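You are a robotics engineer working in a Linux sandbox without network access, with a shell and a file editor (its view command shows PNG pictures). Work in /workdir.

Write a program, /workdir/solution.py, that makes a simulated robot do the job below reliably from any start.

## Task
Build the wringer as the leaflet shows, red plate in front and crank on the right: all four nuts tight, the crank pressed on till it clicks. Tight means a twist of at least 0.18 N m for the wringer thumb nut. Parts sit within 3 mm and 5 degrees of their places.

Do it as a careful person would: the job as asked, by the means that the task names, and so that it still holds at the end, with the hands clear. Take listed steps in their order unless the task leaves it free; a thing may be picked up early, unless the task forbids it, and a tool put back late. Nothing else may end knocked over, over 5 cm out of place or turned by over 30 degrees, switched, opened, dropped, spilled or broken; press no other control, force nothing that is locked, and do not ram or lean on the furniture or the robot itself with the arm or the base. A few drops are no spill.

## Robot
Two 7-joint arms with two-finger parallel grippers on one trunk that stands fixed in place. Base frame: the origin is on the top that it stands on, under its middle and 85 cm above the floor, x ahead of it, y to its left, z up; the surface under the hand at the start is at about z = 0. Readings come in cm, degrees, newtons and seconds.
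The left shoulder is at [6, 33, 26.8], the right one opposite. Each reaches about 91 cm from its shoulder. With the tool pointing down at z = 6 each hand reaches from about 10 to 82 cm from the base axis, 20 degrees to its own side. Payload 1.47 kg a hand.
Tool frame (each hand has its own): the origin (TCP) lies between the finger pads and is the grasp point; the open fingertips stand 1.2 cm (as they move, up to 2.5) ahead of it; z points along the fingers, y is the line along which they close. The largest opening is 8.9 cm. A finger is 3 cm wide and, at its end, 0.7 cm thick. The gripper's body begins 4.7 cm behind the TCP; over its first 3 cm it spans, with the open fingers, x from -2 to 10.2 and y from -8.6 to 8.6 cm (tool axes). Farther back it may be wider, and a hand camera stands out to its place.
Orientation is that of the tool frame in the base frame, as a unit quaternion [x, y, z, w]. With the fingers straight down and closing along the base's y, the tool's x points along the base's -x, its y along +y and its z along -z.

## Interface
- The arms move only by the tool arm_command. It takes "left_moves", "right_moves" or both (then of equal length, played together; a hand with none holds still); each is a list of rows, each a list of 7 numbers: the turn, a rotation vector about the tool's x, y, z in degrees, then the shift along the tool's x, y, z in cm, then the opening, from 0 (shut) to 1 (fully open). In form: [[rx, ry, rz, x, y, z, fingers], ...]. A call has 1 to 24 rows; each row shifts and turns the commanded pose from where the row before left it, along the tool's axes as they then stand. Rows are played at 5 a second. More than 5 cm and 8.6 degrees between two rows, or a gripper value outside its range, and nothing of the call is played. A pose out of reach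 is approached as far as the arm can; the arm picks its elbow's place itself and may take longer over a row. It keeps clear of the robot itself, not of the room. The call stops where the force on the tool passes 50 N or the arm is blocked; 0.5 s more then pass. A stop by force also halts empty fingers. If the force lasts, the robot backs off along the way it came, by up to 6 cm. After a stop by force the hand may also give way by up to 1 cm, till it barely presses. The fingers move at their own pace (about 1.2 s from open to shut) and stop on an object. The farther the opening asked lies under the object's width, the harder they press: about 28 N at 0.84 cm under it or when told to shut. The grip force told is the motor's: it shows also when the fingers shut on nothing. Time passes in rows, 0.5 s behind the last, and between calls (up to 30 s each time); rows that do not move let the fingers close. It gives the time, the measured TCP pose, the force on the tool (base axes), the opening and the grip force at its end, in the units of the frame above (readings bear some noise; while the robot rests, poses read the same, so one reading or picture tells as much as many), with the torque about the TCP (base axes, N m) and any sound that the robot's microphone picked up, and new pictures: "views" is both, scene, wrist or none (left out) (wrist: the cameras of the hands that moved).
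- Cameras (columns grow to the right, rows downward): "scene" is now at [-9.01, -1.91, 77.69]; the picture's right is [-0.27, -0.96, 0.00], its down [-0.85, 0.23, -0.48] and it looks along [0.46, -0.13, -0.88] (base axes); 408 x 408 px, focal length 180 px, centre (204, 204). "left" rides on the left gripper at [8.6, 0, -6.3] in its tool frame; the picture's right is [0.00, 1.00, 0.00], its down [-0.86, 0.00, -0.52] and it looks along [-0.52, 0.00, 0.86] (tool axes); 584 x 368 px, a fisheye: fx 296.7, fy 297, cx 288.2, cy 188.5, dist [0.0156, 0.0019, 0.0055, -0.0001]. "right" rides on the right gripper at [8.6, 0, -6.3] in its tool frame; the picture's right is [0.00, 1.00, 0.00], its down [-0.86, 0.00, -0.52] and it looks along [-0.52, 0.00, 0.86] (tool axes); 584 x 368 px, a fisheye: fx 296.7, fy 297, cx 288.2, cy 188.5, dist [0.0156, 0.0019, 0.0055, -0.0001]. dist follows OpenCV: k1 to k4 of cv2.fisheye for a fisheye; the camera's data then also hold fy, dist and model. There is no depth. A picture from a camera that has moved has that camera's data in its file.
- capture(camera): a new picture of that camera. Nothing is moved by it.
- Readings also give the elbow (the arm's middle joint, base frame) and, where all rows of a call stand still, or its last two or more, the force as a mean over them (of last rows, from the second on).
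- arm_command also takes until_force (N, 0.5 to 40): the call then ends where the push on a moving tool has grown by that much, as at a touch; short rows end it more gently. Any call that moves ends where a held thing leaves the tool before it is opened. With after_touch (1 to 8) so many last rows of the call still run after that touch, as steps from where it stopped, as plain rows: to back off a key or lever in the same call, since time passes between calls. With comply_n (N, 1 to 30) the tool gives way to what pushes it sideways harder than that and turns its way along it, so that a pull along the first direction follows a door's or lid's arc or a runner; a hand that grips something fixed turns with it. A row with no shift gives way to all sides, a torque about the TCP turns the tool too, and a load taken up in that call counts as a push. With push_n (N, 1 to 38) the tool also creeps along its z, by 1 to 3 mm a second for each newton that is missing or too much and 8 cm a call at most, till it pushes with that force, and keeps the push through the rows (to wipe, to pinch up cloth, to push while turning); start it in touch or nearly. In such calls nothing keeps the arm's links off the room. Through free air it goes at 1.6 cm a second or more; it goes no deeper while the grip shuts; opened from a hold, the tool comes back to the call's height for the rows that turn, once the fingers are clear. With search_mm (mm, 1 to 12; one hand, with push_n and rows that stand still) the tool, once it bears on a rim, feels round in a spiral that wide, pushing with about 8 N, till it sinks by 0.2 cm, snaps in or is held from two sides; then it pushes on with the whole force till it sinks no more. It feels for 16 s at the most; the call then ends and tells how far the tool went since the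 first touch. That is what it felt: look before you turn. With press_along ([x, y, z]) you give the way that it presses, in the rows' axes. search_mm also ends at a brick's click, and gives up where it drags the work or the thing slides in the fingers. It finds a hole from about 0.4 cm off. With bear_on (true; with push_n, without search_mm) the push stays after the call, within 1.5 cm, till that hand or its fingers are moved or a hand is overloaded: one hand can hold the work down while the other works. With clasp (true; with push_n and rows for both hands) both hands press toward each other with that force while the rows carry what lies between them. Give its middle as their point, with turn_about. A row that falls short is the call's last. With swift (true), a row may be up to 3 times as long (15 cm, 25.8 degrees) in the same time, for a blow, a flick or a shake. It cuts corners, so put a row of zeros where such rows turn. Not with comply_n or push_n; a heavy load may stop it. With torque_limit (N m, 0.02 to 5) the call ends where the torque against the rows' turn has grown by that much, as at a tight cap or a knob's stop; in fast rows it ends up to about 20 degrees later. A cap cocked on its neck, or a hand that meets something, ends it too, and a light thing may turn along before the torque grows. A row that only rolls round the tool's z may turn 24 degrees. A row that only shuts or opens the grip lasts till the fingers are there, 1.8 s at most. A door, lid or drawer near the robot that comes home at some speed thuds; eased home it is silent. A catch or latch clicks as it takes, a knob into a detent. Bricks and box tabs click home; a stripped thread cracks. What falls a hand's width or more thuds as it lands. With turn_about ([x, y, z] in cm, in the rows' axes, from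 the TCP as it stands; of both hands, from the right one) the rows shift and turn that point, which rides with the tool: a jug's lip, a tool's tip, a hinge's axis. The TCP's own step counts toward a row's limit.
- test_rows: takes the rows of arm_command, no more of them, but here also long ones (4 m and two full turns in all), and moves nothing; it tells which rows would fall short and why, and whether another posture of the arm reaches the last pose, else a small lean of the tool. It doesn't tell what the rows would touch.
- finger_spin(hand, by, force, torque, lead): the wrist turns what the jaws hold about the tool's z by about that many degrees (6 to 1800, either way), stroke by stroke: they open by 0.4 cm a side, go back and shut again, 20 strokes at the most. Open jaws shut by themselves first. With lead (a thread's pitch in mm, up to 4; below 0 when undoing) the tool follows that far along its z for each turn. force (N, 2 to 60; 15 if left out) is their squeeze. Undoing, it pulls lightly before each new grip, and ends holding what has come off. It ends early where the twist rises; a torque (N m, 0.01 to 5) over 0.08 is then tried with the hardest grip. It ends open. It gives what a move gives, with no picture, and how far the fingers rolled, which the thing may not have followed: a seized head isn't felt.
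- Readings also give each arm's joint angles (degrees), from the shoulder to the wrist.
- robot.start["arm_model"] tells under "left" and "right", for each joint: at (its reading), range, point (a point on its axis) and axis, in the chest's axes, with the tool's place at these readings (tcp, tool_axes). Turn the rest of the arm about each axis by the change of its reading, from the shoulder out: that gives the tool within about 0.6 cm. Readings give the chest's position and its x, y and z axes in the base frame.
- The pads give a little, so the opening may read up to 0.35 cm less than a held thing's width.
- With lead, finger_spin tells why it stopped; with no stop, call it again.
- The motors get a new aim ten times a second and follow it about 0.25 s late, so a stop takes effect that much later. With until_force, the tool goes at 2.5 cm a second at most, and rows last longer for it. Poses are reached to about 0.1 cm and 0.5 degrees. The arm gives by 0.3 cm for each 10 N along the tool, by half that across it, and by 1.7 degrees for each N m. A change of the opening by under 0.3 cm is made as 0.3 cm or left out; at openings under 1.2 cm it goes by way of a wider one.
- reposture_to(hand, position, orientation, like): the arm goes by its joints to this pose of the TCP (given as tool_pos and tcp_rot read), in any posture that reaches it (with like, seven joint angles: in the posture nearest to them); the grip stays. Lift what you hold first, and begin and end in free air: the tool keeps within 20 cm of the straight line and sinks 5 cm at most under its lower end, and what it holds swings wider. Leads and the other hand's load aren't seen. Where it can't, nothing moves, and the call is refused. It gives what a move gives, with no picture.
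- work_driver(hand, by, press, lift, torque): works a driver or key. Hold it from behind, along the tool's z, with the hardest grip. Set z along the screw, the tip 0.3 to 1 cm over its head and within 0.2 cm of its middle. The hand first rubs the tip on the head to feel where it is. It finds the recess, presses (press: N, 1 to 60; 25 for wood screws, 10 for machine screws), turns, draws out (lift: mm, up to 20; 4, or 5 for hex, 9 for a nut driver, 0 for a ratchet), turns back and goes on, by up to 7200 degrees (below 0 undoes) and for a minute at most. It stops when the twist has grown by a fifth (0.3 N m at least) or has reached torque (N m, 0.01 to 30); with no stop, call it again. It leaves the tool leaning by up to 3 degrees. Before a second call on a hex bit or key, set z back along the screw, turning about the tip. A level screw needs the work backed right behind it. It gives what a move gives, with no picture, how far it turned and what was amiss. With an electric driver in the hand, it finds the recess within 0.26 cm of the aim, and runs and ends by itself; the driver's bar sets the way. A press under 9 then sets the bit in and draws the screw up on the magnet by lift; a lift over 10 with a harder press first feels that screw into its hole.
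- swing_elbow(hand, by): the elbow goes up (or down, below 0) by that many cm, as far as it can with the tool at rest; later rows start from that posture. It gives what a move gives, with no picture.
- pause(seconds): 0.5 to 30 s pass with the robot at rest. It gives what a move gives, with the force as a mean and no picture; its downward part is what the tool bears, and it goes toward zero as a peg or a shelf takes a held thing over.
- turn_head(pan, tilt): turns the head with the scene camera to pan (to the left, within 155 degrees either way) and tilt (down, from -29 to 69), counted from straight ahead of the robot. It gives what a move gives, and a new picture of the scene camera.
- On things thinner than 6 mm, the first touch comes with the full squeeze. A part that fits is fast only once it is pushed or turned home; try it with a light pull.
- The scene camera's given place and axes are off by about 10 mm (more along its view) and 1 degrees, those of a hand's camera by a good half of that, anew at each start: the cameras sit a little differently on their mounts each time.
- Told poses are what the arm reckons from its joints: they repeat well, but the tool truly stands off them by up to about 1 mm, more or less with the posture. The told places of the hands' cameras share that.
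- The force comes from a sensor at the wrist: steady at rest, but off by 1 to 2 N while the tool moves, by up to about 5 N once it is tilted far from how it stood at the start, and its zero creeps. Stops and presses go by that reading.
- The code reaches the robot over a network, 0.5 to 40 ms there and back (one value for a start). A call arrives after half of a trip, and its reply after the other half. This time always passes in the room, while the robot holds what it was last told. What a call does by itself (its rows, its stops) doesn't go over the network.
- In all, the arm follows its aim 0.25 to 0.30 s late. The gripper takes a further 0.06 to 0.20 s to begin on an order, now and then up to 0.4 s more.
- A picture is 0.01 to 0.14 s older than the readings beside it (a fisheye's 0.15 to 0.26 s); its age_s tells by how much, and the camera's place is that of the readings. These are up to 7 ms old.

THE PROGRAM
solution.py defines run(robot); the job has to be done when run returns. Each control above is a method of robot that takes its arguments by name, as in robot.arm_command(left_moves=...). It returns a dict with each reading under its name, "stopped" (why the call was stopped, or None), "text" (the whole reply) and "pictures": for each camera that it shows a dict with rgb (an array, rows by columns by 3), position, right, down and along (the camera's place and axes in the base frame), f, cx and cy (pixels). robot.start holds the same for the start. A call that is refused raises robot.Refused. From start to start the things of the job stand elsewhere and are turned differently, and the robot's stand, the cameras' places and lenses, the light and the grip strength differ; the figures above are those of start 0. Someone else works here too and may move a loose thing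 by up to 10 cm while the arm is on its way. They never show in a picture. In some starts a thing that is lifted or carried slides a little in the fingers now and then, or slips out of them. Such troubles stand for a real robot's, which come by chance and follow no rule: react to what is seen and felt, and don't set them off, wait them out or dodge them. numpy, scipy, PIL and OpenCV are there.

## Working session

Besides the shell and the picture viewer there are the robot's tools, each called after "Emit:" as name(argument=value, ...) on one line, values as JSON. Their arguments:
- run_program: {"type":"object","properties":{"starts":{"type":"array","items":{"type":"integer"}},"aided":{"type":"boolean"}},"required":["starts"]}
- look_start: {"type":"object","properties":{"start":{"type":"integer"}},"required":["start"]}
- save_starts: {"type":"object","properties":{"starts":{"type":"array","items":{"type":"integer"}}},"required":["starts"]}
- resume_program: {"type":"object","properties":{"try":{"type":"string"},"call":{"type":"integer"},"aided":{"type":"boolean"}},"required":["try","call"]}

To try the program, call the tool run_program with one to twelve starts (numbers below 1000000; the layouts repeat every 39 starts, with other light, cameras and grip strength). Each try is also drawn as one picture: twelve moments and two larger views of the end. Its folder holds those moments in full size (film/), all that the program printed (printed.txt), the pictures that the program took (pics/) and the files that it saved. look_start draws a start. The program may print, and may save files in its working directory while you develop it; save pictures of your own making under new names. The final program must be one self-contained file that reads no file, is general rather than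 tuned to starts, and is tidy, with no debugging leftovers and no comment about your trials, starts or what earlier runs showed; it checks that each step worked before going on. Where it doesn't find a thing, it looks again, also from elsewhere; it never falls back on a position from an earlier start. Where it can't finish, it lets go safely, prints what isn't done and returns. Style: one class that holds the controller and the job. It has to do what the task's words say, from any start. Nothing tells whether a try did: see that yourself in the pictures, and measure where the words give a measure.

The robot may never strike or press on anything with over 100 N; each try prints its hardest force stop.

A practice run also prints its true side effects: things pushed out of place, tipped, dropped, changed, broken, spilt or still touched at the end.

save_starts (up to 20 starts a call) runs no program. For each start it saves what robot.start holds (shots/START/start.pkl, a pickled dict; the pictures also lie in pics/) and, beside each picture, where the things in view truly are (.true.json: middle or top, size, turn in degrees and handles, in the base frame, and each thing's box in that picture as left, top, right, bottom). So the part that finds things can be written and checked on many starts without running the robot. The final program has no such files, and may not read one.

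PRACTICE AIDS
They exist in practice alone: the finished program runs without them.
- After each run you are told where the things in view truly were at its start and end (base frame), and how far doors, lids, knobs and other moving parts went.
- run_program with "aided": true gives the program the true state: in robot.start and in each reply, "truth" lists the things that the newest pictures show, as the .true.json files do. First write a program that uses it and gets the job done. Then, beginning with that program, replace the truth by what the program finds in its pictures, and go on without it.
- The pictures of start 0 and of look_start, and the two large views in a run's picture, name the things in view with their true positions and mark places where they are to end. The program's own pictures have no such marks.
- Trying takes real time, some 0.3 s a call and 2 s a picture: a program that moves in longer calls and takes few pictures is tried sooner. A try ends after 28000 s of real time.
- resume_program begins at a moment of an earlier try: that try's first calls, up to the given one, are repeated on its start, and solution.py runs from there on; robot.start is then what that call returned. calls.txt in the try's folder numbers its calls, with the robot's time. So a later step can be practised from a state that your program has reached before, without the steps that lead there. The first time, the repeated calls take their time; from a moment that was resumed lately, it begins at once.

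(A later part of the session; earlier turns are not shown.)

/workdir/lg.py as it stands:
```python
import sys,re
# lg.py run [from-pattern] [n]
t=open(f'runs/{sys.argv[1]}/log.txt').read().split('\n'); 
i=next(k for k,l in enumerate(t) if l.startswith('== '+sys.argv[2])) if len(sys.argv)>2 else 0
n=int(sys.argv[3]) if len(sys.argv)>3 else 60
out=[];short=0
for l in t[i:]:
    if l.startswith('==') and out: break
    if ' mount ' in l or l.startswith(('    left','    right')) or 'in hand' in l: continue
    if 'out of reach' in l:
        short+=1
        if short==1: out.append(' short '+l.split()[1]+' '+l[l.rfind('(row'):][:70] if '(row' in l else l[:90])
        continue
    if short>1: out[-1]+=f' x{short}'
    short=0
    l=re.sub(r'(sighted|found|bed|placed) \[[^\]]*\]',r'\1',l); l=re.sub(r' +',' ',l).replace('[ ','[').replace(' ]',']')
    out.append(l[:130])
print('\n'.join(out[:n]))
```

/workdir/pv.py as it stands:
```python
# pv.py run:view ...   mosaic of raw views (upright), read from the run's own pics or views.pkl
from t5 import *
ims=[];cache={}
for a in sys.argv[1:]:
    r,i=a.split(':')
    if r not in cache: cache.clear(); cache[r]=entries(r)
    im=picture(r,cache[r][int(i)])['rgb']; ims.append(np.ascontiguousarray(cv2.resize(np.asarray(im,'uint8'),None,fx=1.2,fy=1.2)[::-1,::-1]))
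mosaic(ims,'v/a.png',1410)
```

Emit:
run_program(starts=[100,101,102,103,104,105,106,107,108,109,110,111])

```text
start 100: the program ran to its end; ended at 2025 s after 691 calls; force stops 0; side effects: none; picture: runs/025_start100/film.png
truly, at the start (base frame, cm): wringer bed middle [32.0, -13.5, 7.8], turned -90.0 degrees; bearing block middle [49.0, 25.7, 2.4], turned 0.0 degrees; blue spring middle [31.5, 23.0, 1.5], turned -90.0 degrees; bearing block middle [43.5, 25.7, 2.4], turned 0.0 degrees; blue spring middle [31.5, 28.2, 1.5], turned -90.0 degrees; pressure plate middle [37.7, 25.7, 0.9], turned 0.0 degrees; black roller middle [36.5, 7.5, 2.5], turned -90.0 degrees; bearing block middle [48.4, -56.7, 2.4], turned 2.0 degrees; blue spring middle [30.8, -54.7, 1.5], turned -88.0 degrees; bearing block middle [42.9, -56.9, 2.4], turned 2.0 degrees; blue spring middle [31.0, -59.9, 1.5], turned -88.0 degrees; pressure plate middle [37.1, -57.1, 0.9], turned 2.0 degrees; cream roller middle [36.0, -39.0, 2.5], turned -88.0 degrees; white drip pan middle [42.0, -46.9, 1.0], turned 2.0 degrees; wringer bridge middle [36.5, 15.7, 1.6], turned 0.0 degrees; wringer thumb nut middle [25.0, 22.7, 1.1], turned -90.0 degrees
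truly, at the end (base frame, cm): wringer bed middle [32.0, -13.5, 7.8], turned -90.0 degrees; bearing block middle [31.9, -1.9, 7.9], turned 90.0 degrees; blue spring middle [29.4, -2.0, 12.0], turned 19.0 degrees; bearing block middle [32.0, -1.9, 4.0], turned 90.0 degrees; blue spring middle [34.6, -2.0, 12.0], turned 90.0 degrees; pressure plate middle [32.1, -2.0, 10.4], turned 90.0 degrees; black roller middle [32.0, -13.5, 5.4], turned 0.0 degrees; bearing block middle [32.1, -25.0, 7.9], turned -90.0 degrees; blue spring middle [29.4, -25.1, 12.0], turned -133.0 degrees; bearing block middle [31.9, -25.0, 4.0], turned -91.0 degrees; blue spring middle [34.6, -25.1, 12.0], turned -87.0 degrees; pressure plate middle [31.9, -25.0, 10.4], turned -91.0 degrees; cream roller middle [32.0, -14.7, 9.3], turned -180.0 degrees; white drip pan middle [31.9, -13.4, 2.7], turned -90.0 degrees; wringer bridge middle [32.0, -13.6, 14.3], turned 90.0 degrees; wringer thumb nut middle [34.6, -2.0, 14.6], turned -28.0 degrees
built 19 real 3660 []

start 101: the program ran to its end; ended at 2020 s after 687 calls; force stops 0; side effects: none; picture: runs/025_start101/film.png
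truly, at the start (base frame, cm): wringer bed middle [32.0, -8.5, 7.8], turned -90.0 degrees; bearing block middle [49.0, 30.7, 2.4], turned 0.0 degrees; blue spring middle [31.5, 28.0, 1.5], turned -90.0 degrees; bearing block middle [43.5, 30.7, 2.4], turned 0.0 degrees; blue spring middle [31.5, 33.2, 1.5], turned -90.0 degrees; pressure plate middle [37.7, 30.7, 0.9], turned 0.0 degrees; black roller middle [36.5, 12.5, 2.5], turned -90.0 degrees; bearing block middle [49.0, -52.7, 2.4], turned 0.0 degrees; blue spring middle [31.5, -50.0, 1.5], turned -90.0 degrees; bearing block middle [43.5, -52.7, 2.4], turned 0.0 degrees; blue spring middle [31.5, -55.2, 1.5], turned -90.0 degrees; pressure plate middle [37.7, -52.7, 0.9], turned 0.0 degrees; cream roller middle [37.2, -34.5, 2.5], turned -90.0 degrees; white drip pan middle [43.0, -42.7, 1.0], turned 0.0 degrees; wringer bridge middle [36.5, 20.7, 1.6], turned 0.0 degrees; wringer thumb nut middle [25.0, 27.7, 1.1], turned -90.0 degrees
truly, at the end (base frame, cm): wringer bed middle [32.0, -8.5, 7.8], turned -90.0 degrees; bearing block middle [32.0, 3.0, 7.9], turned 89.0 degrees; blue spring middle [29.5, 3.0, 12.0], turned 19.0 degrees; bearing block middle [32.0, 3.0, 4.1], turned 90.0 degrees; blue spring middle [34.6, 3.1, 12.0], turned -90.0 degrees; pressure plate middle [32.0, 3.0, 10.4], turned 89.0 degrees; black roller middle [31.9, -8.5, 5.4], turned 0.0 degrees; bearing block middle [32.0, -20.0, 7.9], turned -90.0 degrees; blue spring middle [29.4, -20.0, 12.0], turned -155.0 degrees; bearing block middle [31.9, -20.0, 4.0], turned -90.0 degrees; blue spring middle [34.7, -20.0, 12.0], turned -90.0 degrees; pressure plate middle [32.0, -20.0, 10.4], turned -90.0 degrees; cream roller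 middle [32.0, -9.7, 9.3], turned -180.0 degrees; white drip pan middle [32.1, -8.6, 2.7], turned -90.0 degrees; wringer bridge middle [31.9, -8.4, 14.3], turned 90.0 degrees; wringer thumb nut middle [34.6, 3.0, 14.6], turned -80.0 degrees
built 19 real 3611 []

start 102: the program ran to its end; ended at 2052 s after 677 calls; force stops 0; side effects: none; picture: runs/025_start102/film.png
truly, at the start (base frame, cm): wringer bed middle [30.0, -13.9, 7.8], turned -96.0 degrees; bearing block middle [49.0, 25.7, 2.4], turned 0.0 degrees; blue spring middle [31.5, 23.0, 1.5], turned -90.0 degrees; bearing block middle [43.5, 25.7, 2.4], turned 0.0 degrees; blue spring middle [25.1, 34.2, 1.1], turned -72.0 degrees; pressure plate middle [37.7, 25.7, 0.9], turned 0.0 degrees; black roller middle [36.5, 7.5, 2.5], turned -90.0 degrees; bearing block middle [48.8, -56.9, 2.4], turned 0.0 degrees; blue spring middle [31.3, -54.2, 1.5], turned -90.0 degrees; bearing block middle [43.3, -56.9, 2.4], turned 0.0 degrees; blue spring middle [31.3, -59.4, 1.5], turned -90.0 degrees; pressure plate middle [37.5, -56.9, 0.9], turned 0.0 degrees; cream roller middle [37.1, -38.7, 2.5], turned -90.0 degrees; white drip pan middle [42.9, -46.9, 1.0], turned 0.0 degrees; wringer bridge middle [36.5, 15.7, 1.6], turned 0.0 degrees; wringer thumb nut middle [23.7, 23.3, 1.1], turned 15.0 degrees
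truly, at the end (base frame, cm): wringer bed middle [30.0, -13.9, 7.8], turned -96.0 degrees; bearing block middle [31.1, -2.5, 7.9], turned 84.0 degrees; blue spring middle [33.8, -2.7, 12.0], turned 13.0 degrees; bearing block middle [31.2, -2.5, 4.1], turned 84.0 degrees; blue spring middle [28.7, -2.2, 12.0], turned -74.0 degrees; pressure plate middle [31.1, -2.4, 10.4], turned 84.0 degrees; black roller middle [29.8, -14.0, 5.4], turned -6.0 degrees; bearing block middle [28.7, -25.3, 7.9], turned -96.0 degrees; blue spring middle [26.2, -25.0, 12.0], turned -141.0 degrees; bearing block middle [28.7, -25.4, 4.0], turned -96.0 degrees; blue spring middle [31.4, -25.6, 12.0], turned -96.0 degrees; pressure plate middle [28.8, -25.4, 10.4], turned -96.0 degrees; cream roller middle [29.8, -15.2, 9.3], turned 174.0 degrees; white drip pan middle [30.0, -14.0, 2.7], turned -96.0 degrees; wringer bridge middle [29.9, -14.0, 14.3], turned 84.0 degrees; wringer thumb nut middle [33.8, -2.8, 14.6], turned 125.0 degrees
built 19 real 3609 ['the fingers missed the block.']

start 103: the program ran to its end; ended at 2991 s after 973 calls; force stops 0; side effects: none; picture: runs/025_start103/film.png
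truly, at the start (base frame, cm): wringer bed middle [31.6, -8.2, 7.8], turned -93.0 degrees; bearing block middle [49.0, 30.7, 2.4], turned 0.0 degrees; blue spring middle [31.5, 28.0, 1.5], turned -90.0 degrees; bearing block middle [43.5, 30.7, 2.4], turned 0.0 degrees; blue spring middle [27.1, 42.7, 1.1], turned -171.0 degrees; pressure plate middle [37.7, 30.7, 0.9], turned 0.0 degrees; black roller middle [36.5, 12.5, 2.5], turned -90.0 degrees; bearing block middle [47.0, -52.2, 2.4], turned -1.0 degrees; blue spring middle [29.6, -49.2, 1.5], turned -91.0 degrees; bearing block middle [41.5, -52.1, 2.4], turned -1.0 degrees; blue spring middle [29.5, -54.4, 1.5], turned -91.0 degrees; pressure plate middle [35.7, -52.0, 0.9], turned -1.0 degrees; cream roller middle [35.6, -33.8, 2.5], turned -91.0 degrees; white drip pan middle [41.2, -42.1, 1.0], turned -1.0 degrees; wringer bridge middle [36.5, 20.7, 1.6], turned 0.0 degrees; wringer thumb nut middle [25.0, 27.7, 1.1], turned -90.0 degrees
truly, at the end (base frame, cm): wringer bed middle [31.6, -8.2, 7.8], turned -93.0 degrees; bearing block middle [32.4, 3.2, 7.9], turned 87.0 degrees; blue spring middle [34.9, 3.0, 12.0], turned 16.0 degrees; bearing block middle [32.3, 3.2, 4.0], turned 87.0 degrees; blue spring middle [29.8, 3.4, 12.0], turned -115.0 degrees; pressure plate middle [32.3, 3.2, 10.4], turned 87.0 degrees; black roller middle [31.6, -8.4, 5.4], turned -4.0 degrees; bearing block middle [31.0, -19.7, 7.9], turned -93.0 degrees; blue spring middle [33.6, -19.9, 12.0], turned -159.0 degrees; bearing block middle [30.9, -19.8, 4.0], turned -93.0 degrees; blue spring middle [28.4, -19.5, 12.0], turned -94.0 degrees; pressure plate middle [31.0, -19.7, 10.4], turned -95.0 degrees; cream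 roller middle [31.6, -9.5, 9.3], turned 177.0 degrees; white drip pan middle [31.7, -8.1, 2.7], turned -93.0 degrees; wringer bridge middle [31.7, -8.3, 14.3], turned 87.0 degrees; wringer thumb nut middle [29.7, 3.4, 14.6], turned 35.0 degrees
built 19 real 4915 ['the fingers missed the plate.', 'the plate slipped out of the fingers.', 'the nut slipped out of the fingers.']

start 104: the program ran to its end; ended at 2296 s after 765 calls; force stops 0; side effects: none; picture: runs/025_start104/film.png
truly, at the start (base frame, cm): wringer bed middle [30.4, -13.0, 7.8], turned -85.0 degrees; bearing block middle [49.0, 25.7, 2.4], turned 0.0 degrees; blue spring middle [31.5, 23.0, 1.5], turned -90.0 degrees; bearing block middle [43.5, 25.7, 2.4], turned 0.0 degrees; blue spring middle [31.5, 28.2, 1.5], turned -90.0 degrees; pressure plate middle [37.7, 25.7, 0.9], turned 0.0 degrees; black roller middle [36.5, 7.5, 2.5], turned -90.0 degrees; bearing block middle [49.0, -57.7, 2.4], turned 0.0 degrees; blue spring middle [31.5, -55.0, 1.5], turned -90.0 degrees; bearing block middle [43.5, -57.7, 2.4], turned 0.0 degrees; blue spring middle [31.5, -60.2, 1.5], turned -90.0 degrees; pressure plate middle [37.7, -57.7, 0.9], turned 0.0 degrees; cream roller middle [37.3, -39.5, 2.5], turned -90.0 degrees; white drip pan middle [43.0, -47.7, 1.0], turned 0.0 degrees; wringer bridge middle [36.5, 15.7, 1.6], turned 0.0 degrees; wringer thumb nut middle [25.0, 22.7, 1.1], turned -90.0 degrees
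truly, at the end (base frame, cm): wringer bed middle [30.4, -13.0, 7.8], turned -85.0 degrees; bearing block middle [29.4, -1.5, 7.9], turned 95.0 degrees; blue spring middle [26.8, -1.8, 12.0], turned 22.0 degrees; bearing block middle [29.5, -1.6, 4.1], turned 94.0 degrees; blue spring middle [32.0, -1.3, 12.0], turned 95.0 degrees; pressure plate middle [29.5, -1.5, 10.4], turned 95.0 degrees; black roller middle [30.4, -13.0, 5.4], turned 5.0 degrees; bearing block middle [31.4, -24.5, 7.9], turned -85.0 degrees; blue spring middle [28.8, -24.6, 12.0], turned -154.0 degrees; bearing block middle [31.4, -24.5, 4.0], turned -85.0 degrees; blue spring middle [34.1, -24.2, 12.0], turned -85.0 degrees; pressure plate middle [31.4, -24.5, 10.4], turned -85.0 degrees; cream roller middle [30.5, -14.2, 9.3], turned -175.0 degrees; white drip pan middle [30.4, -13.1, 2.7], turned -85.0 degrees; wringer bridge middle [30.4, -13.1, 14.3], turned 95.0 degrees; wringer thumb nut middle [26.8, -1.8, 14.6], turned -40.0 degrees
built 19 real 4024 ['the block slipped out of the fingers.', 'the nut slipped out of the fingers.']

start 105: the program ran to its end; ended at 2195 s after 720 calls; force stops 0; side effects: none; picture: runs/025_start105/film.png
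truly, at the start (base frame, cm): wringer bed middle [30.9, -13.5, 7.8], turned -90.0 degrees; bearing block middle [49.0, 25.7, 2.4], turned 0.0 degrees; blue spring middle [36.1, 35.4, 1.1], turned 133.0 degrees; bearing block middle [43.5, 25.7, 2.4], turned 0.0 degrees; blue spring middle [31.5, 28.2, 1.5], turned -90.0 degrees; pressure plate middle [37.7, 25.7, 0.9], turned 0.0 degrees; black roller middle [36.5, 7.5, 2.5], turned -90.0 degrees; bearing block middle [49.0, -57.7, 2.4], turned 0.0 degrees; blue spring middle [31.5, -55.0, 1.5], turned -90.0 degrees; bearing block middle [43.5, -57.7, 2.4], turned 0.0 degrees; blue spring middle [31.5, -60.2, 1.5], turned -90.0 degrees; pressure plate middle [37.7, -57.7, 0.9], turned 0.0 degrees; cream roller middle [37.2, -39.5, 2.5], turned -90.0 degrees; white drip pan middle [43.0, -47.7, 1.0], turned 0.0 degrees; wringer bridge middle [36.5, 15.7, 1.6], turned 0.0 degrees; wringer thumb nut middle [25.0, 22.7, 1.1], turned -90.0 degrees
truly, at the end (base frame, cm): wringer bed middle [30.8, -13.5, 7.8], turned -91.0 degrees; bearing block middle [31.0, -2.0, 7.9], turned 89.0 degrees; blue spring middle [33.6, -2.0, 12.0], turned -158.0 degrees; bearing block middle [30.9, -2.0, 4.0], turned 88.0 degrees; blue spring middle [28.4, -2.0, 12.0], turned 89.0 degrees; pressure plate middle [30.9, -1.9, 10.4], turned 89.0 degrees; black roller middle [30.8, -13.5, 5.4], turned 179.0 degrees; bearing block middle [30.7, -25.0, 7.9], turned -91.0 degrees; blue spring middle [28.2, -24.9, 12.0], turned -145.0 degrees; bearing block middle [30.6, -24.9, 4.0], turned -91.0 degrees; blue spring middle [33.3, -25.0, 12.0], turned -91.0 degrees; pressure plate middle [30.7, -25.0, 10.4], turned -91.0 degrees; cream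 roller middle [30.8, -14.7, 9.3], turned 179.0 degrees; white drip pan middle [30.9, -13.6, 2.7], turned -90.0 degrees; wringer bridge middle [30.8, -13.4, 14.3], turned 89.0 degrees; wringer thumb nut middle [33.6, -2.0, 14.6], turned -29.0 degrees
built 19 real 4163 ['the pan slipped out of the fingers.']

start 106: the program ran to its end; ended at 2341 s after 897 calls; force stops 0; side effects: wr bridge on the floor; picture: runs/025_start106/film.png
truly, at the start (base frame, cm): wringer bed middle [31.4, -13.8, 7.8], turned -90.0 degrees; bearing block middle [49.0, 25.7, 2.4], turned 0.0 degrees; blue spring middle [31.5, 23.0, 1.5], turned -90.0 degrees; bearing block middle [43.5, 25.7, 2.4], turned 0.0 degrees; blue spring middle [31.5, 28.2, 1.5], turned -90.0 degrees; pressure plate middle [37.7, 25.7, 0.9], turned 0.0 degrees; black roller middle [36.5, 7.5, 2.5], turned -90.0 degrees; bearing block middle [49.0, -57.7, 2.4], turned 0.0 degrees; blue spring middle [31.5, -55.0, 1.5], turned -90.0 degrees; bearing block middle [43.5, -57.7, 2.4], turned 0.0 degrees; blue spring middle [31.5, -60.2, 1.5], turned -90.0 degrees; pressure plate middle [37.7, -57.7, 0.9], turned 0.0 degrees; cream roller middle [37.3, -39.5, 2.5], turned -90.0 degrees; white drip pan middle [43.0, -47.7, 1.0], turned 0.0 degrees; wringer bridge middle [36.5, 15.7, 1.6], turned 0.0 degrees; wringer thumb nut middle [25.0, 22.7, 1.1], turned -90.0 degrees
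truly, at the end (base frame, cm): 
built 13 real 3238 ['the pan slipped out of the fingers.', 'the plate slipped out of the fingers.', 'the bridge slipped out of the fingers.', 'the bridge was not found. Still to be fitted: ']

start 107: the program ran to its end; ended at 3200 s after 1096 calls; force stops 0; side effects: none; picture: runs/025_start107/film.png
truly, at the start (base frame, cm): wringer bed middle [32.0, -8.5, 7.8], turned -90.0 degrees; bearing block middle [49.0, 30.7, 2.4], turned 0.0 degrees; blue spring middle [31.5, 28.0, 1.5], turned -90.0 degrees; bearing block middle [43.5, 30.7, 2.4], turned 0.0 degrees; blue spring middle [24.8, 40.3, 1.1], turned 0.0 degrees; pressure plate middle [37.7, 30.7, 0.9], turned 0.0 degrees; black roller middle [36.5, 12.5, 2.5], turned -90.0 degrees; bearing block middle [49.0, -52.7, 2.4], turned 0.0 degrees; blue spring middle [31.5, -50.0, 1.5], turned -90.0 degrees; bearing block middle [43.5, -52.7, 2.4], turned 0.0 degrees; blue spring middle [31.5, -55.2, 1.5], turned -90.0 degrees; pressure plate middle [37.7, -52.7, 0.9], turned 0.0 degrees; cream roller middle [37.2, -34.5, 2.5], turned -90.0 degrees; white drip pan middle [43.0, -42.7, 1.0], turned 0.0 degrees; wringer bridge middle [36.5, 20.7, 1.6], turned 0.0 degrees; wringer thumb nut middle [25.0, 27.7, 1.1], turned -90.0 degrees
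truly, at the end (base frame, cm): wringer bed middle [32.0, -8.5, 7.8], turned -90.0 degrees; bearing block middle [32.0, 3.0, 7.9], turned 91.0 degrees; blue spring middle [34.6, 3.0, 12.0], turned 16.0 degrees; bearing block middle [32.0, 3.0, 4.0], turned 89.0 degrees; blue spring middle [29.3, 3.0, 12.0], turned 91.0 degrees; pressure plate middle [32.0, 2.9, 10.4], turned 90.0 degrees; black roller middle [32.0, -8.6, 5.4], turned 0.0 degrees; bearing block middle [32.0, -20.0, 7.9], turned -90.0 degrees; blue spring middle [34.6, -20.0, 12.0], turned -154.0 degrees; bearing block middle [32.0, -20.1, 4.1], turned -90.0 degrees; blue spring middle [29.4, -20.0, 12.0], turned -89.0 degrees; pressure plate middle [31.9, -20.0, 10.4], turned 90.0 degrees; cream roller middle [31.9, -9.8, 9.3], turned 180.0 degrees; white drip pan middle [32.0, -8.4, 2.7], turned -90.0 degrees; wringer bridge middle [31.9, -8.6, 14.3], turned 90.0 degrees; wringer thumb nut middle [29.4, 3.0, 14.6], turned -50.0 degrees
built 19 real 5306 ['the plate slipped out of the fingers.']

start 108: the program ran to its end; ended at 2419 s after 794 calls; force stops 0; side effects: none; picture: runs/025_start108/film.png
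truly, at the start (base frame, cm): wringer bed middle [30.6, -8.2, 7.8], turned -85.0 degrees; bearing block middle [49.0, 30.7, 2.4], turned 0.0 degrees; blue spring middle [31.5, 28.0, 1.5], turned -90.0 degrees; bearing block middle [43.5, 30.7, 2.4], turned 0.0 degrees; blue spring middle [31.5, 33.2, 1.5], turned -90.0 degrees; pressure plate middle [37.7, 30.7, 0.9], turned 0.0 degrees; black roller middle [36.5, 12.5, 2.5], turned -90.0 degrees; bearing block middle [47.7, -52.3, 2.4], turned 0.0 degrees; blue spring middle [30.2, -49.5, 1.5], turned -90.0 degrees; bearing block middle [42.2, -52.3, 2.4], turned 0.0 degrees; blue spring middle [30.2, -54.7, 1.5], turned -90.0 degrees; pressure plate middle [36.4, -52.3, 0.9], turned 0.0 degrees; cream roller middle [36.1, -34.1, 2.5], turned -90.0 degrees; white drip pan middle [41.8, -42.3, 1.0], turned 0.0 degrees; wringer bridge middle [36.5, 20.7, 1.6], turned 0.0 degrees; wringer thumb nut middle [25.0, 27.7, 1.1], turned -90.0 degrees
truly, at the end (base frame, cm): wringer bed middle [30.6, -8.2, 7.8], turned -85.0 degrees; bearing block middle [29.7, 3.3, 7.9], turned 95.0 degrees; blue spring middle [27.0, 3.0, 12.0], turned 21.0 degrees; bearing block middle [29.6, 3.2, 4.0], turned 95.0 degrees; blue spring middle [32.2, 3.4, 12.0], turned -68.0 degrees; pressure plate middle [29.5, 3.2, 10.4], turned 95.0 degrees; black roller middle [30.6, -8.2, 5.4], turned 5.0 degrees; bearing block middle [31.5, -19.7, 7.9], turned -85.0 degrees; blue spring middle [34.2, -19.4, 12.0], turned -147.0 degrees; bearing block middle [31.5, -19.7, 4.0], turned -85.0 degrees; blue spring middle [28.9, -19.8, 12.0], turned -85.0 degrees; pressure plate middle [31.6, -19.7, 10.4], turned -84.0 degrees; cream roller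 middle [30.7, -9.5, 9.3], turned -175.0 degrees; white drip pan middle [30.5, -8.2, 2.7], turned -85.0 degrees; wringer bridge middle [30.6, -8.2, 14.3], turned 95.0 degrees; wringer thumb nut middle [27.0, 3.0, 14.6], turned -52.0 degrees
built 19 real 4158 ['the block slipped out of the fingers.', 'the block slipped out of the fingers.']

start 109: the program ran to its end; ended at 1998 s after 685 calls; force stops 0; side effects: none; picture: runs/025_start109/film.png
truly, at the start (base frame, cm): wringer bed middle [29.9, -13.4, 7.8], turned -85.0 degrees; bearing block middle [49.0, 25.7, 2.4], turned 0.0 degrees; blue spring middle [33.4, 36.6, 1.1], turned -35.0 degrees; bearing block middle [43.5, 25.7, 2.4], turned 0.0 degrees; blue spring middle [31.5, 28.2, 1.5], turned -90.0 degrees; pressure plate middle [37.7, 25.7, 0.9], turned 0.0 degrees; black roller middle [36.5, 7.5, 2.5], turned -90.0 degrees; bearing block middle [48.6, -57.4, 2.4], turned -1.0 degrees; blue spring middle [31.1, -54.5, 1.5], turned -91.0 degrees; bearing block middle [43.1, -57.3, 2.4], turned -1.0 degrees; blue spring middle [31.1, -59.7, 1.5], turned -91.0 degrees; pressure plate middle [37.3, -57.3, 0.9], turned -1.0 degrees; cream roller middle [37.0, -39.1, 2.5], turned -91.0 degrees; white drip pan middle [42.7, -47.3, 1.0], turned -1.0 degrees; wringer bridge middle [36.5, 15.7, 1.6], turned 0.0 degrees; wringer thumb nut middle [25.0, 22.7, 1.1], turned -90.0 degrees
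truly, at the end (base frame, cm): wringer bed middle [29.9, -13.4, 7.8], turned -85.0 degrees; bearing block middle [28.8, -2.0, 7.9], turned 96.0 degrees; blue spring middle [31.4, -1.8, 12.0], turned 44.0 degrees; bearing block middle [28.9, -1.9, 4.1], turned 95.0 degrees; blue spring middle [26.3, -2.2, 12.0], turned 95.0 degrees; pressure plate middle [28.9, -1.9, 10.4], turned 95.0 degrees; black roller middle [30.0, -13.4, 5.4], turned 5.0 degrees; bearing block middle [31.0, -24.8, 7.9], turned -84.0 degrees; blue spring middle [33.6, -24.7, 12.0], turned -130.0 degrees; bearing block middle [31.0, -25.0, 4.0], turned -85.0 degrees; blue spring middle [28.5, -25.1, 12.0], turned -85.0 degrees; pressure plate middle [31.0, -24.9, 10.4], turned -85.0 degrees; cream roller middle [30.0, -14.7, 9.3], turned -175.0 degrees; white drip pan middle [29.9, -13.5, 2.7], turned -85.0 degrees; wringer bridge middle [29.9, -13.4, 14.3], turned 95.0 degrees; wringer thumb nut middle [31.5, -1.7, 14.6], turned -20.0 degrees
built 19 real 3679 []

start 110: the program ran to its end; ended at 2019 s after 673 calls; force stops 0; side effects: none; picture: runs/025_start110/film.png
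truly, at the start (base frame, cm): wringer bed middle [31.8, -8.7, 7.8], turned -91.0 degrees; bearing block middle [49.0, 30.7, 2.4], turned 0.0 degrees; blue spring middle [31.5, 28.0, 1.5], turned -90.0 degrees; bearing block middle [43.5, 30.7, 2.4], turned 0.0 degrees; blue spring middle [31.5, 33.2, 1.5], turned -90.0 degrees; pressure plate middle [37.7, 30.7, 0.9], turned 0.0 degrees; black roller middle [36.5, 12.5, 2.5], turned -90.0 degrees; bearing block middle [47.5, -52.8, 2.4], turned 0.0 degrees; blue spring middle [30.0, -50.0, 1.5], turned -90.0 degrees; bearing block middle [42.0, -52.8, 2.4], turned 0.0 degrees; blue spring middle [30.0, -55.2, 1.5], turned -90.0 degrees; pressure plate middle [36.2, -52.7, 0.9], turned 0.0 degrees; cream roller middle [35.8, -34.5, 2.5], turned -90.0 degrees; white drip pan middle [41.5, -42.7, 1.0], turned 0.0 degrees; wringer bridge middle [36.5, 20.7, 1.6], turned 0.0 degrees; wringer thumb nut middle [25.0, 27.7, 1.1], turned -90.0 degrees
truly, at the end (base frame, cm): wringer bed middle [31.8, -8.7, 7.8], turned -91.0 degrees; bearing block middle [32.0, 2.8, 7.9], turned 90.0 degrees; blue spring middle [34.6, 2.7, 12.0], turned 15.0 degrees; bearing block middle [32.0, 2.9, 4.0], turned 90.0 degrees; blue spring middle [29.4, 2.8, 12.0], turned -90.0 degrees; pressure plate middle [32.0, 2.8, 10.4], turned 89.0 degrees; black roller middle [31.8, -8.8, 5.4], turned -1.0 degrees; bearing block middle [31.7, -20.1, 7.9], turned -91.0 degrees; blue spring middle [34.3, -20.2, 12.0], turned -155.0 degrees; bearing block middle [31.6, -20.1, 4.0], turned -91.0 degrees; blue spring middle [29.1, -20.2, 12.0], turned -91.0 degrees; pressure plate middle [31.7, -20.2, 10.4], turned -92.0 degrees; cream roller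 middle [31.8, -9.9, 9.3], turned 179.0 degrees; white drip pan middle [31.8, -8.5, 2.7], turned -91.0 degrees; wringer bridge middle [31.8, -8.7, 14.3], turned 89.0 degrees; wringer thumb nut middle [34.6, 2.8, 14.6], turned -72.0 degrees
built 19 real 3758 []

start 111: the program ran to its end; ended at 2571 s after 875 calls; force stops 0; side effects: none; picture: runs/025_start111/film.png
truly, at the start (base frame, cm): wringer bed middle [31.9, -13.4, 7.8], turned -84.0 degrees; bearing block middle [49.0, 25.7, 2.4], turned 0.0 degrees; blue spring middle [31.5, 23.0, 1.5], turned -90.0 degrees; bearing block middle [43.5, 25.7, 2.4], turned 0.0 degrees; blue spring middle [31.5, 28.2, 1.5], turned -90.0 degrees; pressure plate middle [37.7, 25.7, 0.9], turned 0.0 degrees; black roller middle [36.5, 7.5, 2.5], turned -90.0 degrees; bearing block middle [49.0, -57.7, 2.4], turned 0.0 degrees; blue spring middle [31.5, -55.0, 1.5], turned -90.0 degrees; bearing block middle [43.5, -57.7, 2.4], turned 0.0 degrees; blue spring middle [31.5, -60.2, 1.5], turned -90.0 degrees; pressure plate middle [37.7, -57.7, 0.9], turned 0.0 degrees; cream roller middle [37.2, -39.5, 2.5], turned -90.0 degrees; white drip pan middle [43.0, -47.7, 1.0], turned 0.0 degrees; wringer bridge middle [36.5, 15.7, 1.6], turned 0.0 degrees; wringer thumb nut middle [25.0, 22.7, 1.1], turned -90.0 degrees
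truly, at the end (base frame, cm): wringer bed middle [31.9, -13.4, 7.8], turned -84.0 degrees; bearing block middle [30.6, -1.8, 7.9], turned 96.0 degrees; blue spring middle [33.3, -1.6, 12.0], turned 26.0 degrees; bearing block middle [30.7, -1.9, 4.0], turned 96.0 degrees; blue spring middle [28.1, -2.2, 12.0], turned 95.0 degrees; pressure plate middle [30.6, -1.9, 10.4], turned 96.0 degrees; black roller middle [31.9, -13.3, 5.4], turned 6.0 degrees; bearing block middle [33.1, -24.8, 7.9], turned -84.0 degrees; blue spring middle [35.7, -24.6, 12.0], turned -130.0 degrees; bearing block middle [33.0, -24.8, 4.0], turned -85.0 degrees; blue spring middle [30.6, -25.1, 12.0], turned -85.0 degrees; pressure plate middle [33.0, -24.8, 10.4], turned -84.0 degrees; cream roller middle [32.0, -14.5, 9.3], turned -174.0 degrees; white drip pan middle [31.9, -13.3, 2.7], turned -84.0 degrees; wringer bridge middle [31.9, -13.3, 14.3], turned 96.0 degrees; wringer thumb nut middle [33.3, -1.6, 14.6], turned -45.0 degrees
built 19 real 4602 ['the block slipped out of the fingers.', 'the plate slipped out of the fingers.', 'the nut slipped out of the fingers.']
```

```bash
cd /workdir; python lg.py 025_start106 "13 bridge" 30; for s in 102 103 104 105 106 107 108 111; do echo; echo $s; grep -E "^==|Trying" runs/025_start$s/log.txt | grep -B1 Trying | cut -c1-70 | grep -v '^--'; done
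```

```text
== 13 bridge [0. 0. 13.1] call 483 t 1057.9 real 1775
 [483|v84] grip left True 2.8 0 [39.49 15.7 3.13] 180.23 179.91 1.0 
 [486|v85] found e0.92 h0.98 t0.94 s0.97 [-0. -0.04 0.01]
 [491|v85] gripped left 2.8 [-0.05 0.06 0.03] [0. 0. -0.1]
 [496|v87] bed e0.92 h0.00 t0.00 s0.23
Trying again: the bridge slipped out of the fingers.
 [509|v89] bed e0.79 h0.00 t0.00 s0.68
 [509|v89] placed e0.39 h0.25 t0.86 s0.50
 [512|v90] bed e0.68 h0.00 t0.22 s0.70
 [512|v90] placed e0.29 h0.56 t0.25 s0.70
 [515|v91] bed e0.61 h0.00 t0.92 s0.47
 [515|v91] placed e0.34 h0.50 t0.35 s0.62
 [526|v94] sighted e0.27 h0.00 t0.00 s0.78 -322.07 [31.49 -13.68 12.1] 1.74
 [536|v97] sighted e0.37 h0.36 t0.30 s0.83 -160.56 [55.66 -36.1 6.29] 59.16
 [536|v97] sighted e0.27 h0.42 t0.17 s0.89 -255.97 [52.95 -31.92 6.54] 38.85
 [546|v100] sighted e0.32 h0.37 t0.12 s0.63 -165.96 [50.57 -29.88 11.35] 58.39
 [546|v100] sighted e0.34 h0.26 t0.38 s0.71 -139.58 [52.15 -27.73 11.82] 57.48
 [text] 569 heard: thud, thud
 [657|v133] sighted e0.20 h0.20 t0.00 s0.77 -430.25 [31.44 -13.75 15.14] 0.67
 [770|v166] sighted e0.27 h0.39 t0.00 s0.83 -388.52 [31.42 -13.65 13.18] 5.8
 [780|v169] sighted e0.18 h0.14 t0.10 s0.99 -379.14 [52.17 -32.05 3.22] 0.0
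 [780|v169] sighted e0.30 h0.33 t0.14 s0.81 -218.1 [54.94 -37.7 1.86] 57.03
 [790|v172] sighted e0.34 h0.26 t0.09 s0.81 -249.16 [49.97 -23.31 12.36] 54.19
 [790|v172] sighted e0.32 h0.41 t0.17 s0.75 -191.68 [55.05 -38.63 1.59] 67.83
Not finished: the bridge was not found. Still to be fitted: bridge, nut, nut, nut, nut, crank.


102
== 5 block [  0.   -11.5    5.98] call 209 t 485.5 real 948
Trying again: the fingers missed the block.

103
== 8 plate [  0.  -11.5   9.9] call 307 t 678.6 real 1215
Trying again: the fingers missed the plate.
Trying again: the plate slipped out of the fingers.
== 16 nut [-2.6  11.5  13.88] call 704 t 1963.7 real 3138
Trying again: the nut slipped out of the fingers.

104
== 4 block [ 0.   11.5   5.98] call 182 t 442.5 real 886
Trying again: the block slipped out of the fingers.
== 15 nut [ 2.6  11.5  13.88] call 581 t 1448.7 real 2402
Trying again: the nut slipped out of the fingers.

105
== 0 pan [0.   0.   2.08] call 69 t 183.4 real 540
Trying again: the pan slipped out of the fingers.

106
== 0 pan [0.   0.   2.08] call 70 t 187.6 real 581
Trying again: the pan slipped out of the fingers.
== 8 plate [  0.  -11.5   9.9] call 313 t 681.6 real 1248
Trying again: the plate slipped out of the fingers.
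== 13 bridge [ 0.   0.  13.1] call 483 t 1057.9 real 1775
Trying again: the bridge slipped out of the fingers.

107
== 8 plate [  0.  -11.5   9.9] call 346 t 717.5 real 1263
Trying again: the plate slipped out of the fingers.

108
== 1 block [ 0.   11.5   2.05] call 99 t 257.9 real 625
Trying again: the block slipped out of the fingers.
== 4 block [ 0.   11.5   5.98] call 215 t 502.9 real 927
Trying again: the block slipped out of the fingers.

111
== 4 block [ 0.   11.5   5.98] call 218 t 531.6 real 990
Trying again: the block slipped out of the fingers.
== 7 plate [ 0.  11.5  9.9] call 334 t 771.3 real 1297
Trying again: the plate slipped out of the fingers.
== 15 nut [ 2.6  11.5  13.88] call 600 t 1470.3 real 2465
Trying again: the nut slipped out of the fingers.
```

View /workdir/runs/025_start106/film.png

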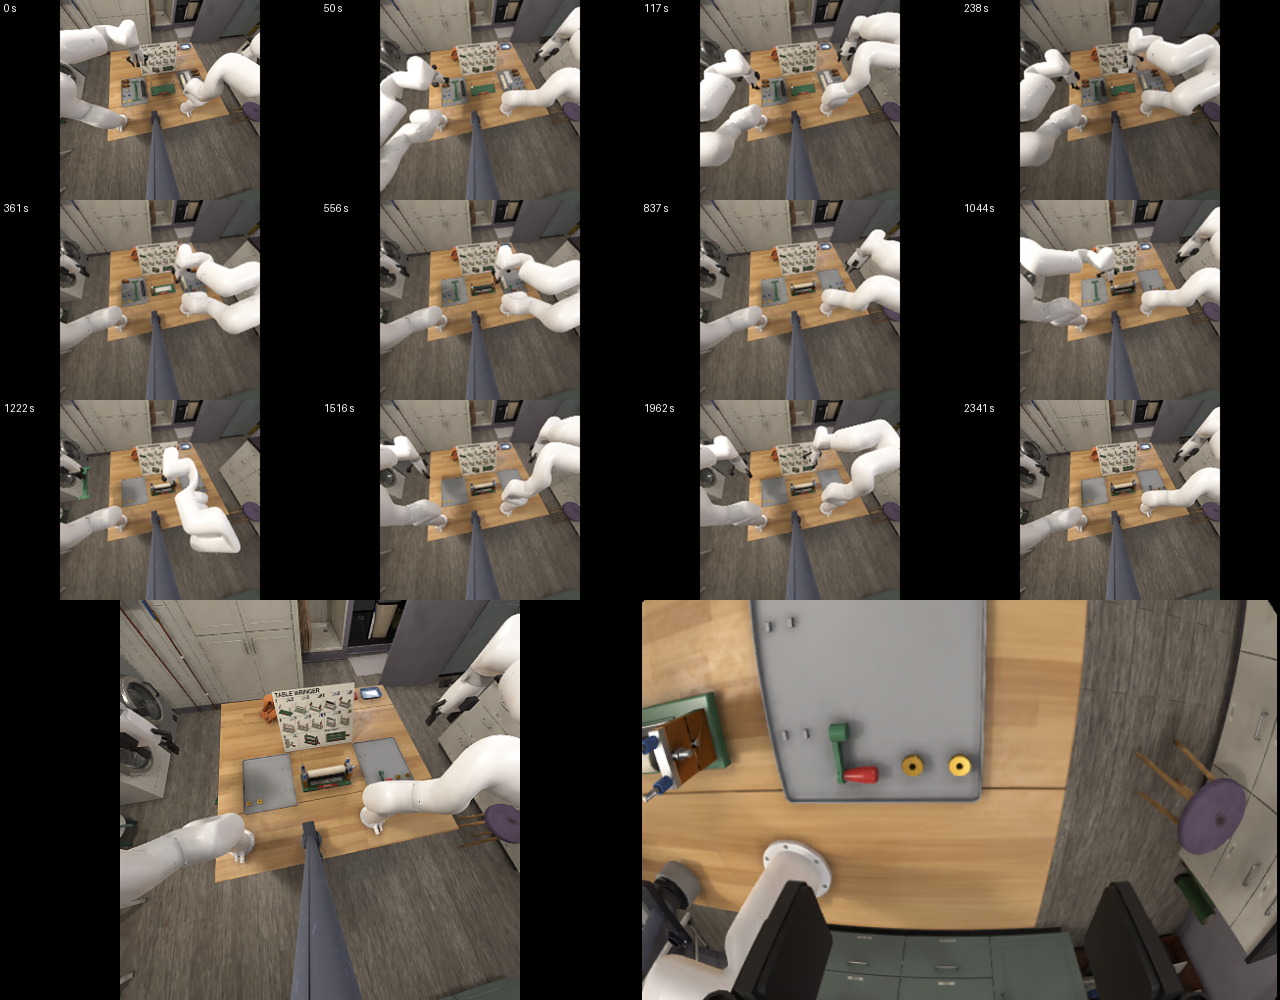

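```bash
cd /workdir && grep -n "== 13" -A12 runs/025_start106/log.txt | cut -c1-220; sed -n 494,503p runs/025_start106/calls.txt | cut -c1-250; python pv.py 025_start106:86 025_start106:87 025_start106:88 025_start106:89
```

```text
201:== 13 bridge [ 0.   0.  13.1] call 483 t 1057.9 real 1775
202- [483|v84] grip  left True 2.8 0 [39.49 15.7   3.13] 180.23 179.91 1.0 
203- [486|v85] found [ 0.01 -0.    0.   -0.01  0.05 -0.  ] e0.92 h0.98 t0.94 s0.97 [-0.   -0.04  0.01]
204- [491|v85] gripped  left 2.8 [-0.05  0.06  0.03] [ 0.   0.  -0.1]
205- [493|v86] in hand [ 0.01  0.01 -0.09 -0.14  0.23  0.06] e0.83 h0.50 t0.89 s0.58 0.82 [ 0.02  0.02 -0.09] [ 0.26 -0.28 -0.06]
206- [496|v87] in hand [-0.02  0.02 -0.09 -0.13  0.15  0.14] e0.83 h0.48 t0.89 s0.58 0.83 [-0.01  0.03 -0.1 ] [ 0.11 -0.23 -0.13]
207- [496|v87] bed [-0.03  0.04  0.01 -0.   -0.    0.16] e0.92 h0.00 t0.00 s0.23
208-Trying again: the bridge slipped out of the fingers.
209-    left [ 31.46 -10.7   17.6 ] 1.4
210-    right [ 33.04 -60.01  32.  ] 2.83
211- [509|v89] bed [ 0.07 -0.    0.03  0.   -0.03 -0.08] e0.79 h0.00 t0.00 s0.68
212- [509|v89] placed [ 0.06  0.01 -0.2  -2.03  0.32  0.56] e0.39 h0.25 t0.86 s0.50
213- [512|v90] bed [-0.07  0.04  0.02  0.01  0.02  0.15] e0.68 h0.00 t0.22 s0.70
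494 1088.0 s arm_command
495 1089.4 s arm_command
496 1090.4 s arm_command
497 1091.8 s arm_command
498 1094.0 s arm_command
499 1094.8 s arm_command
500 1095.6 s arm_command
501 1096.4 s arm_command
502 1097.2 s arm_command
503 1099.8 s arm_command
```

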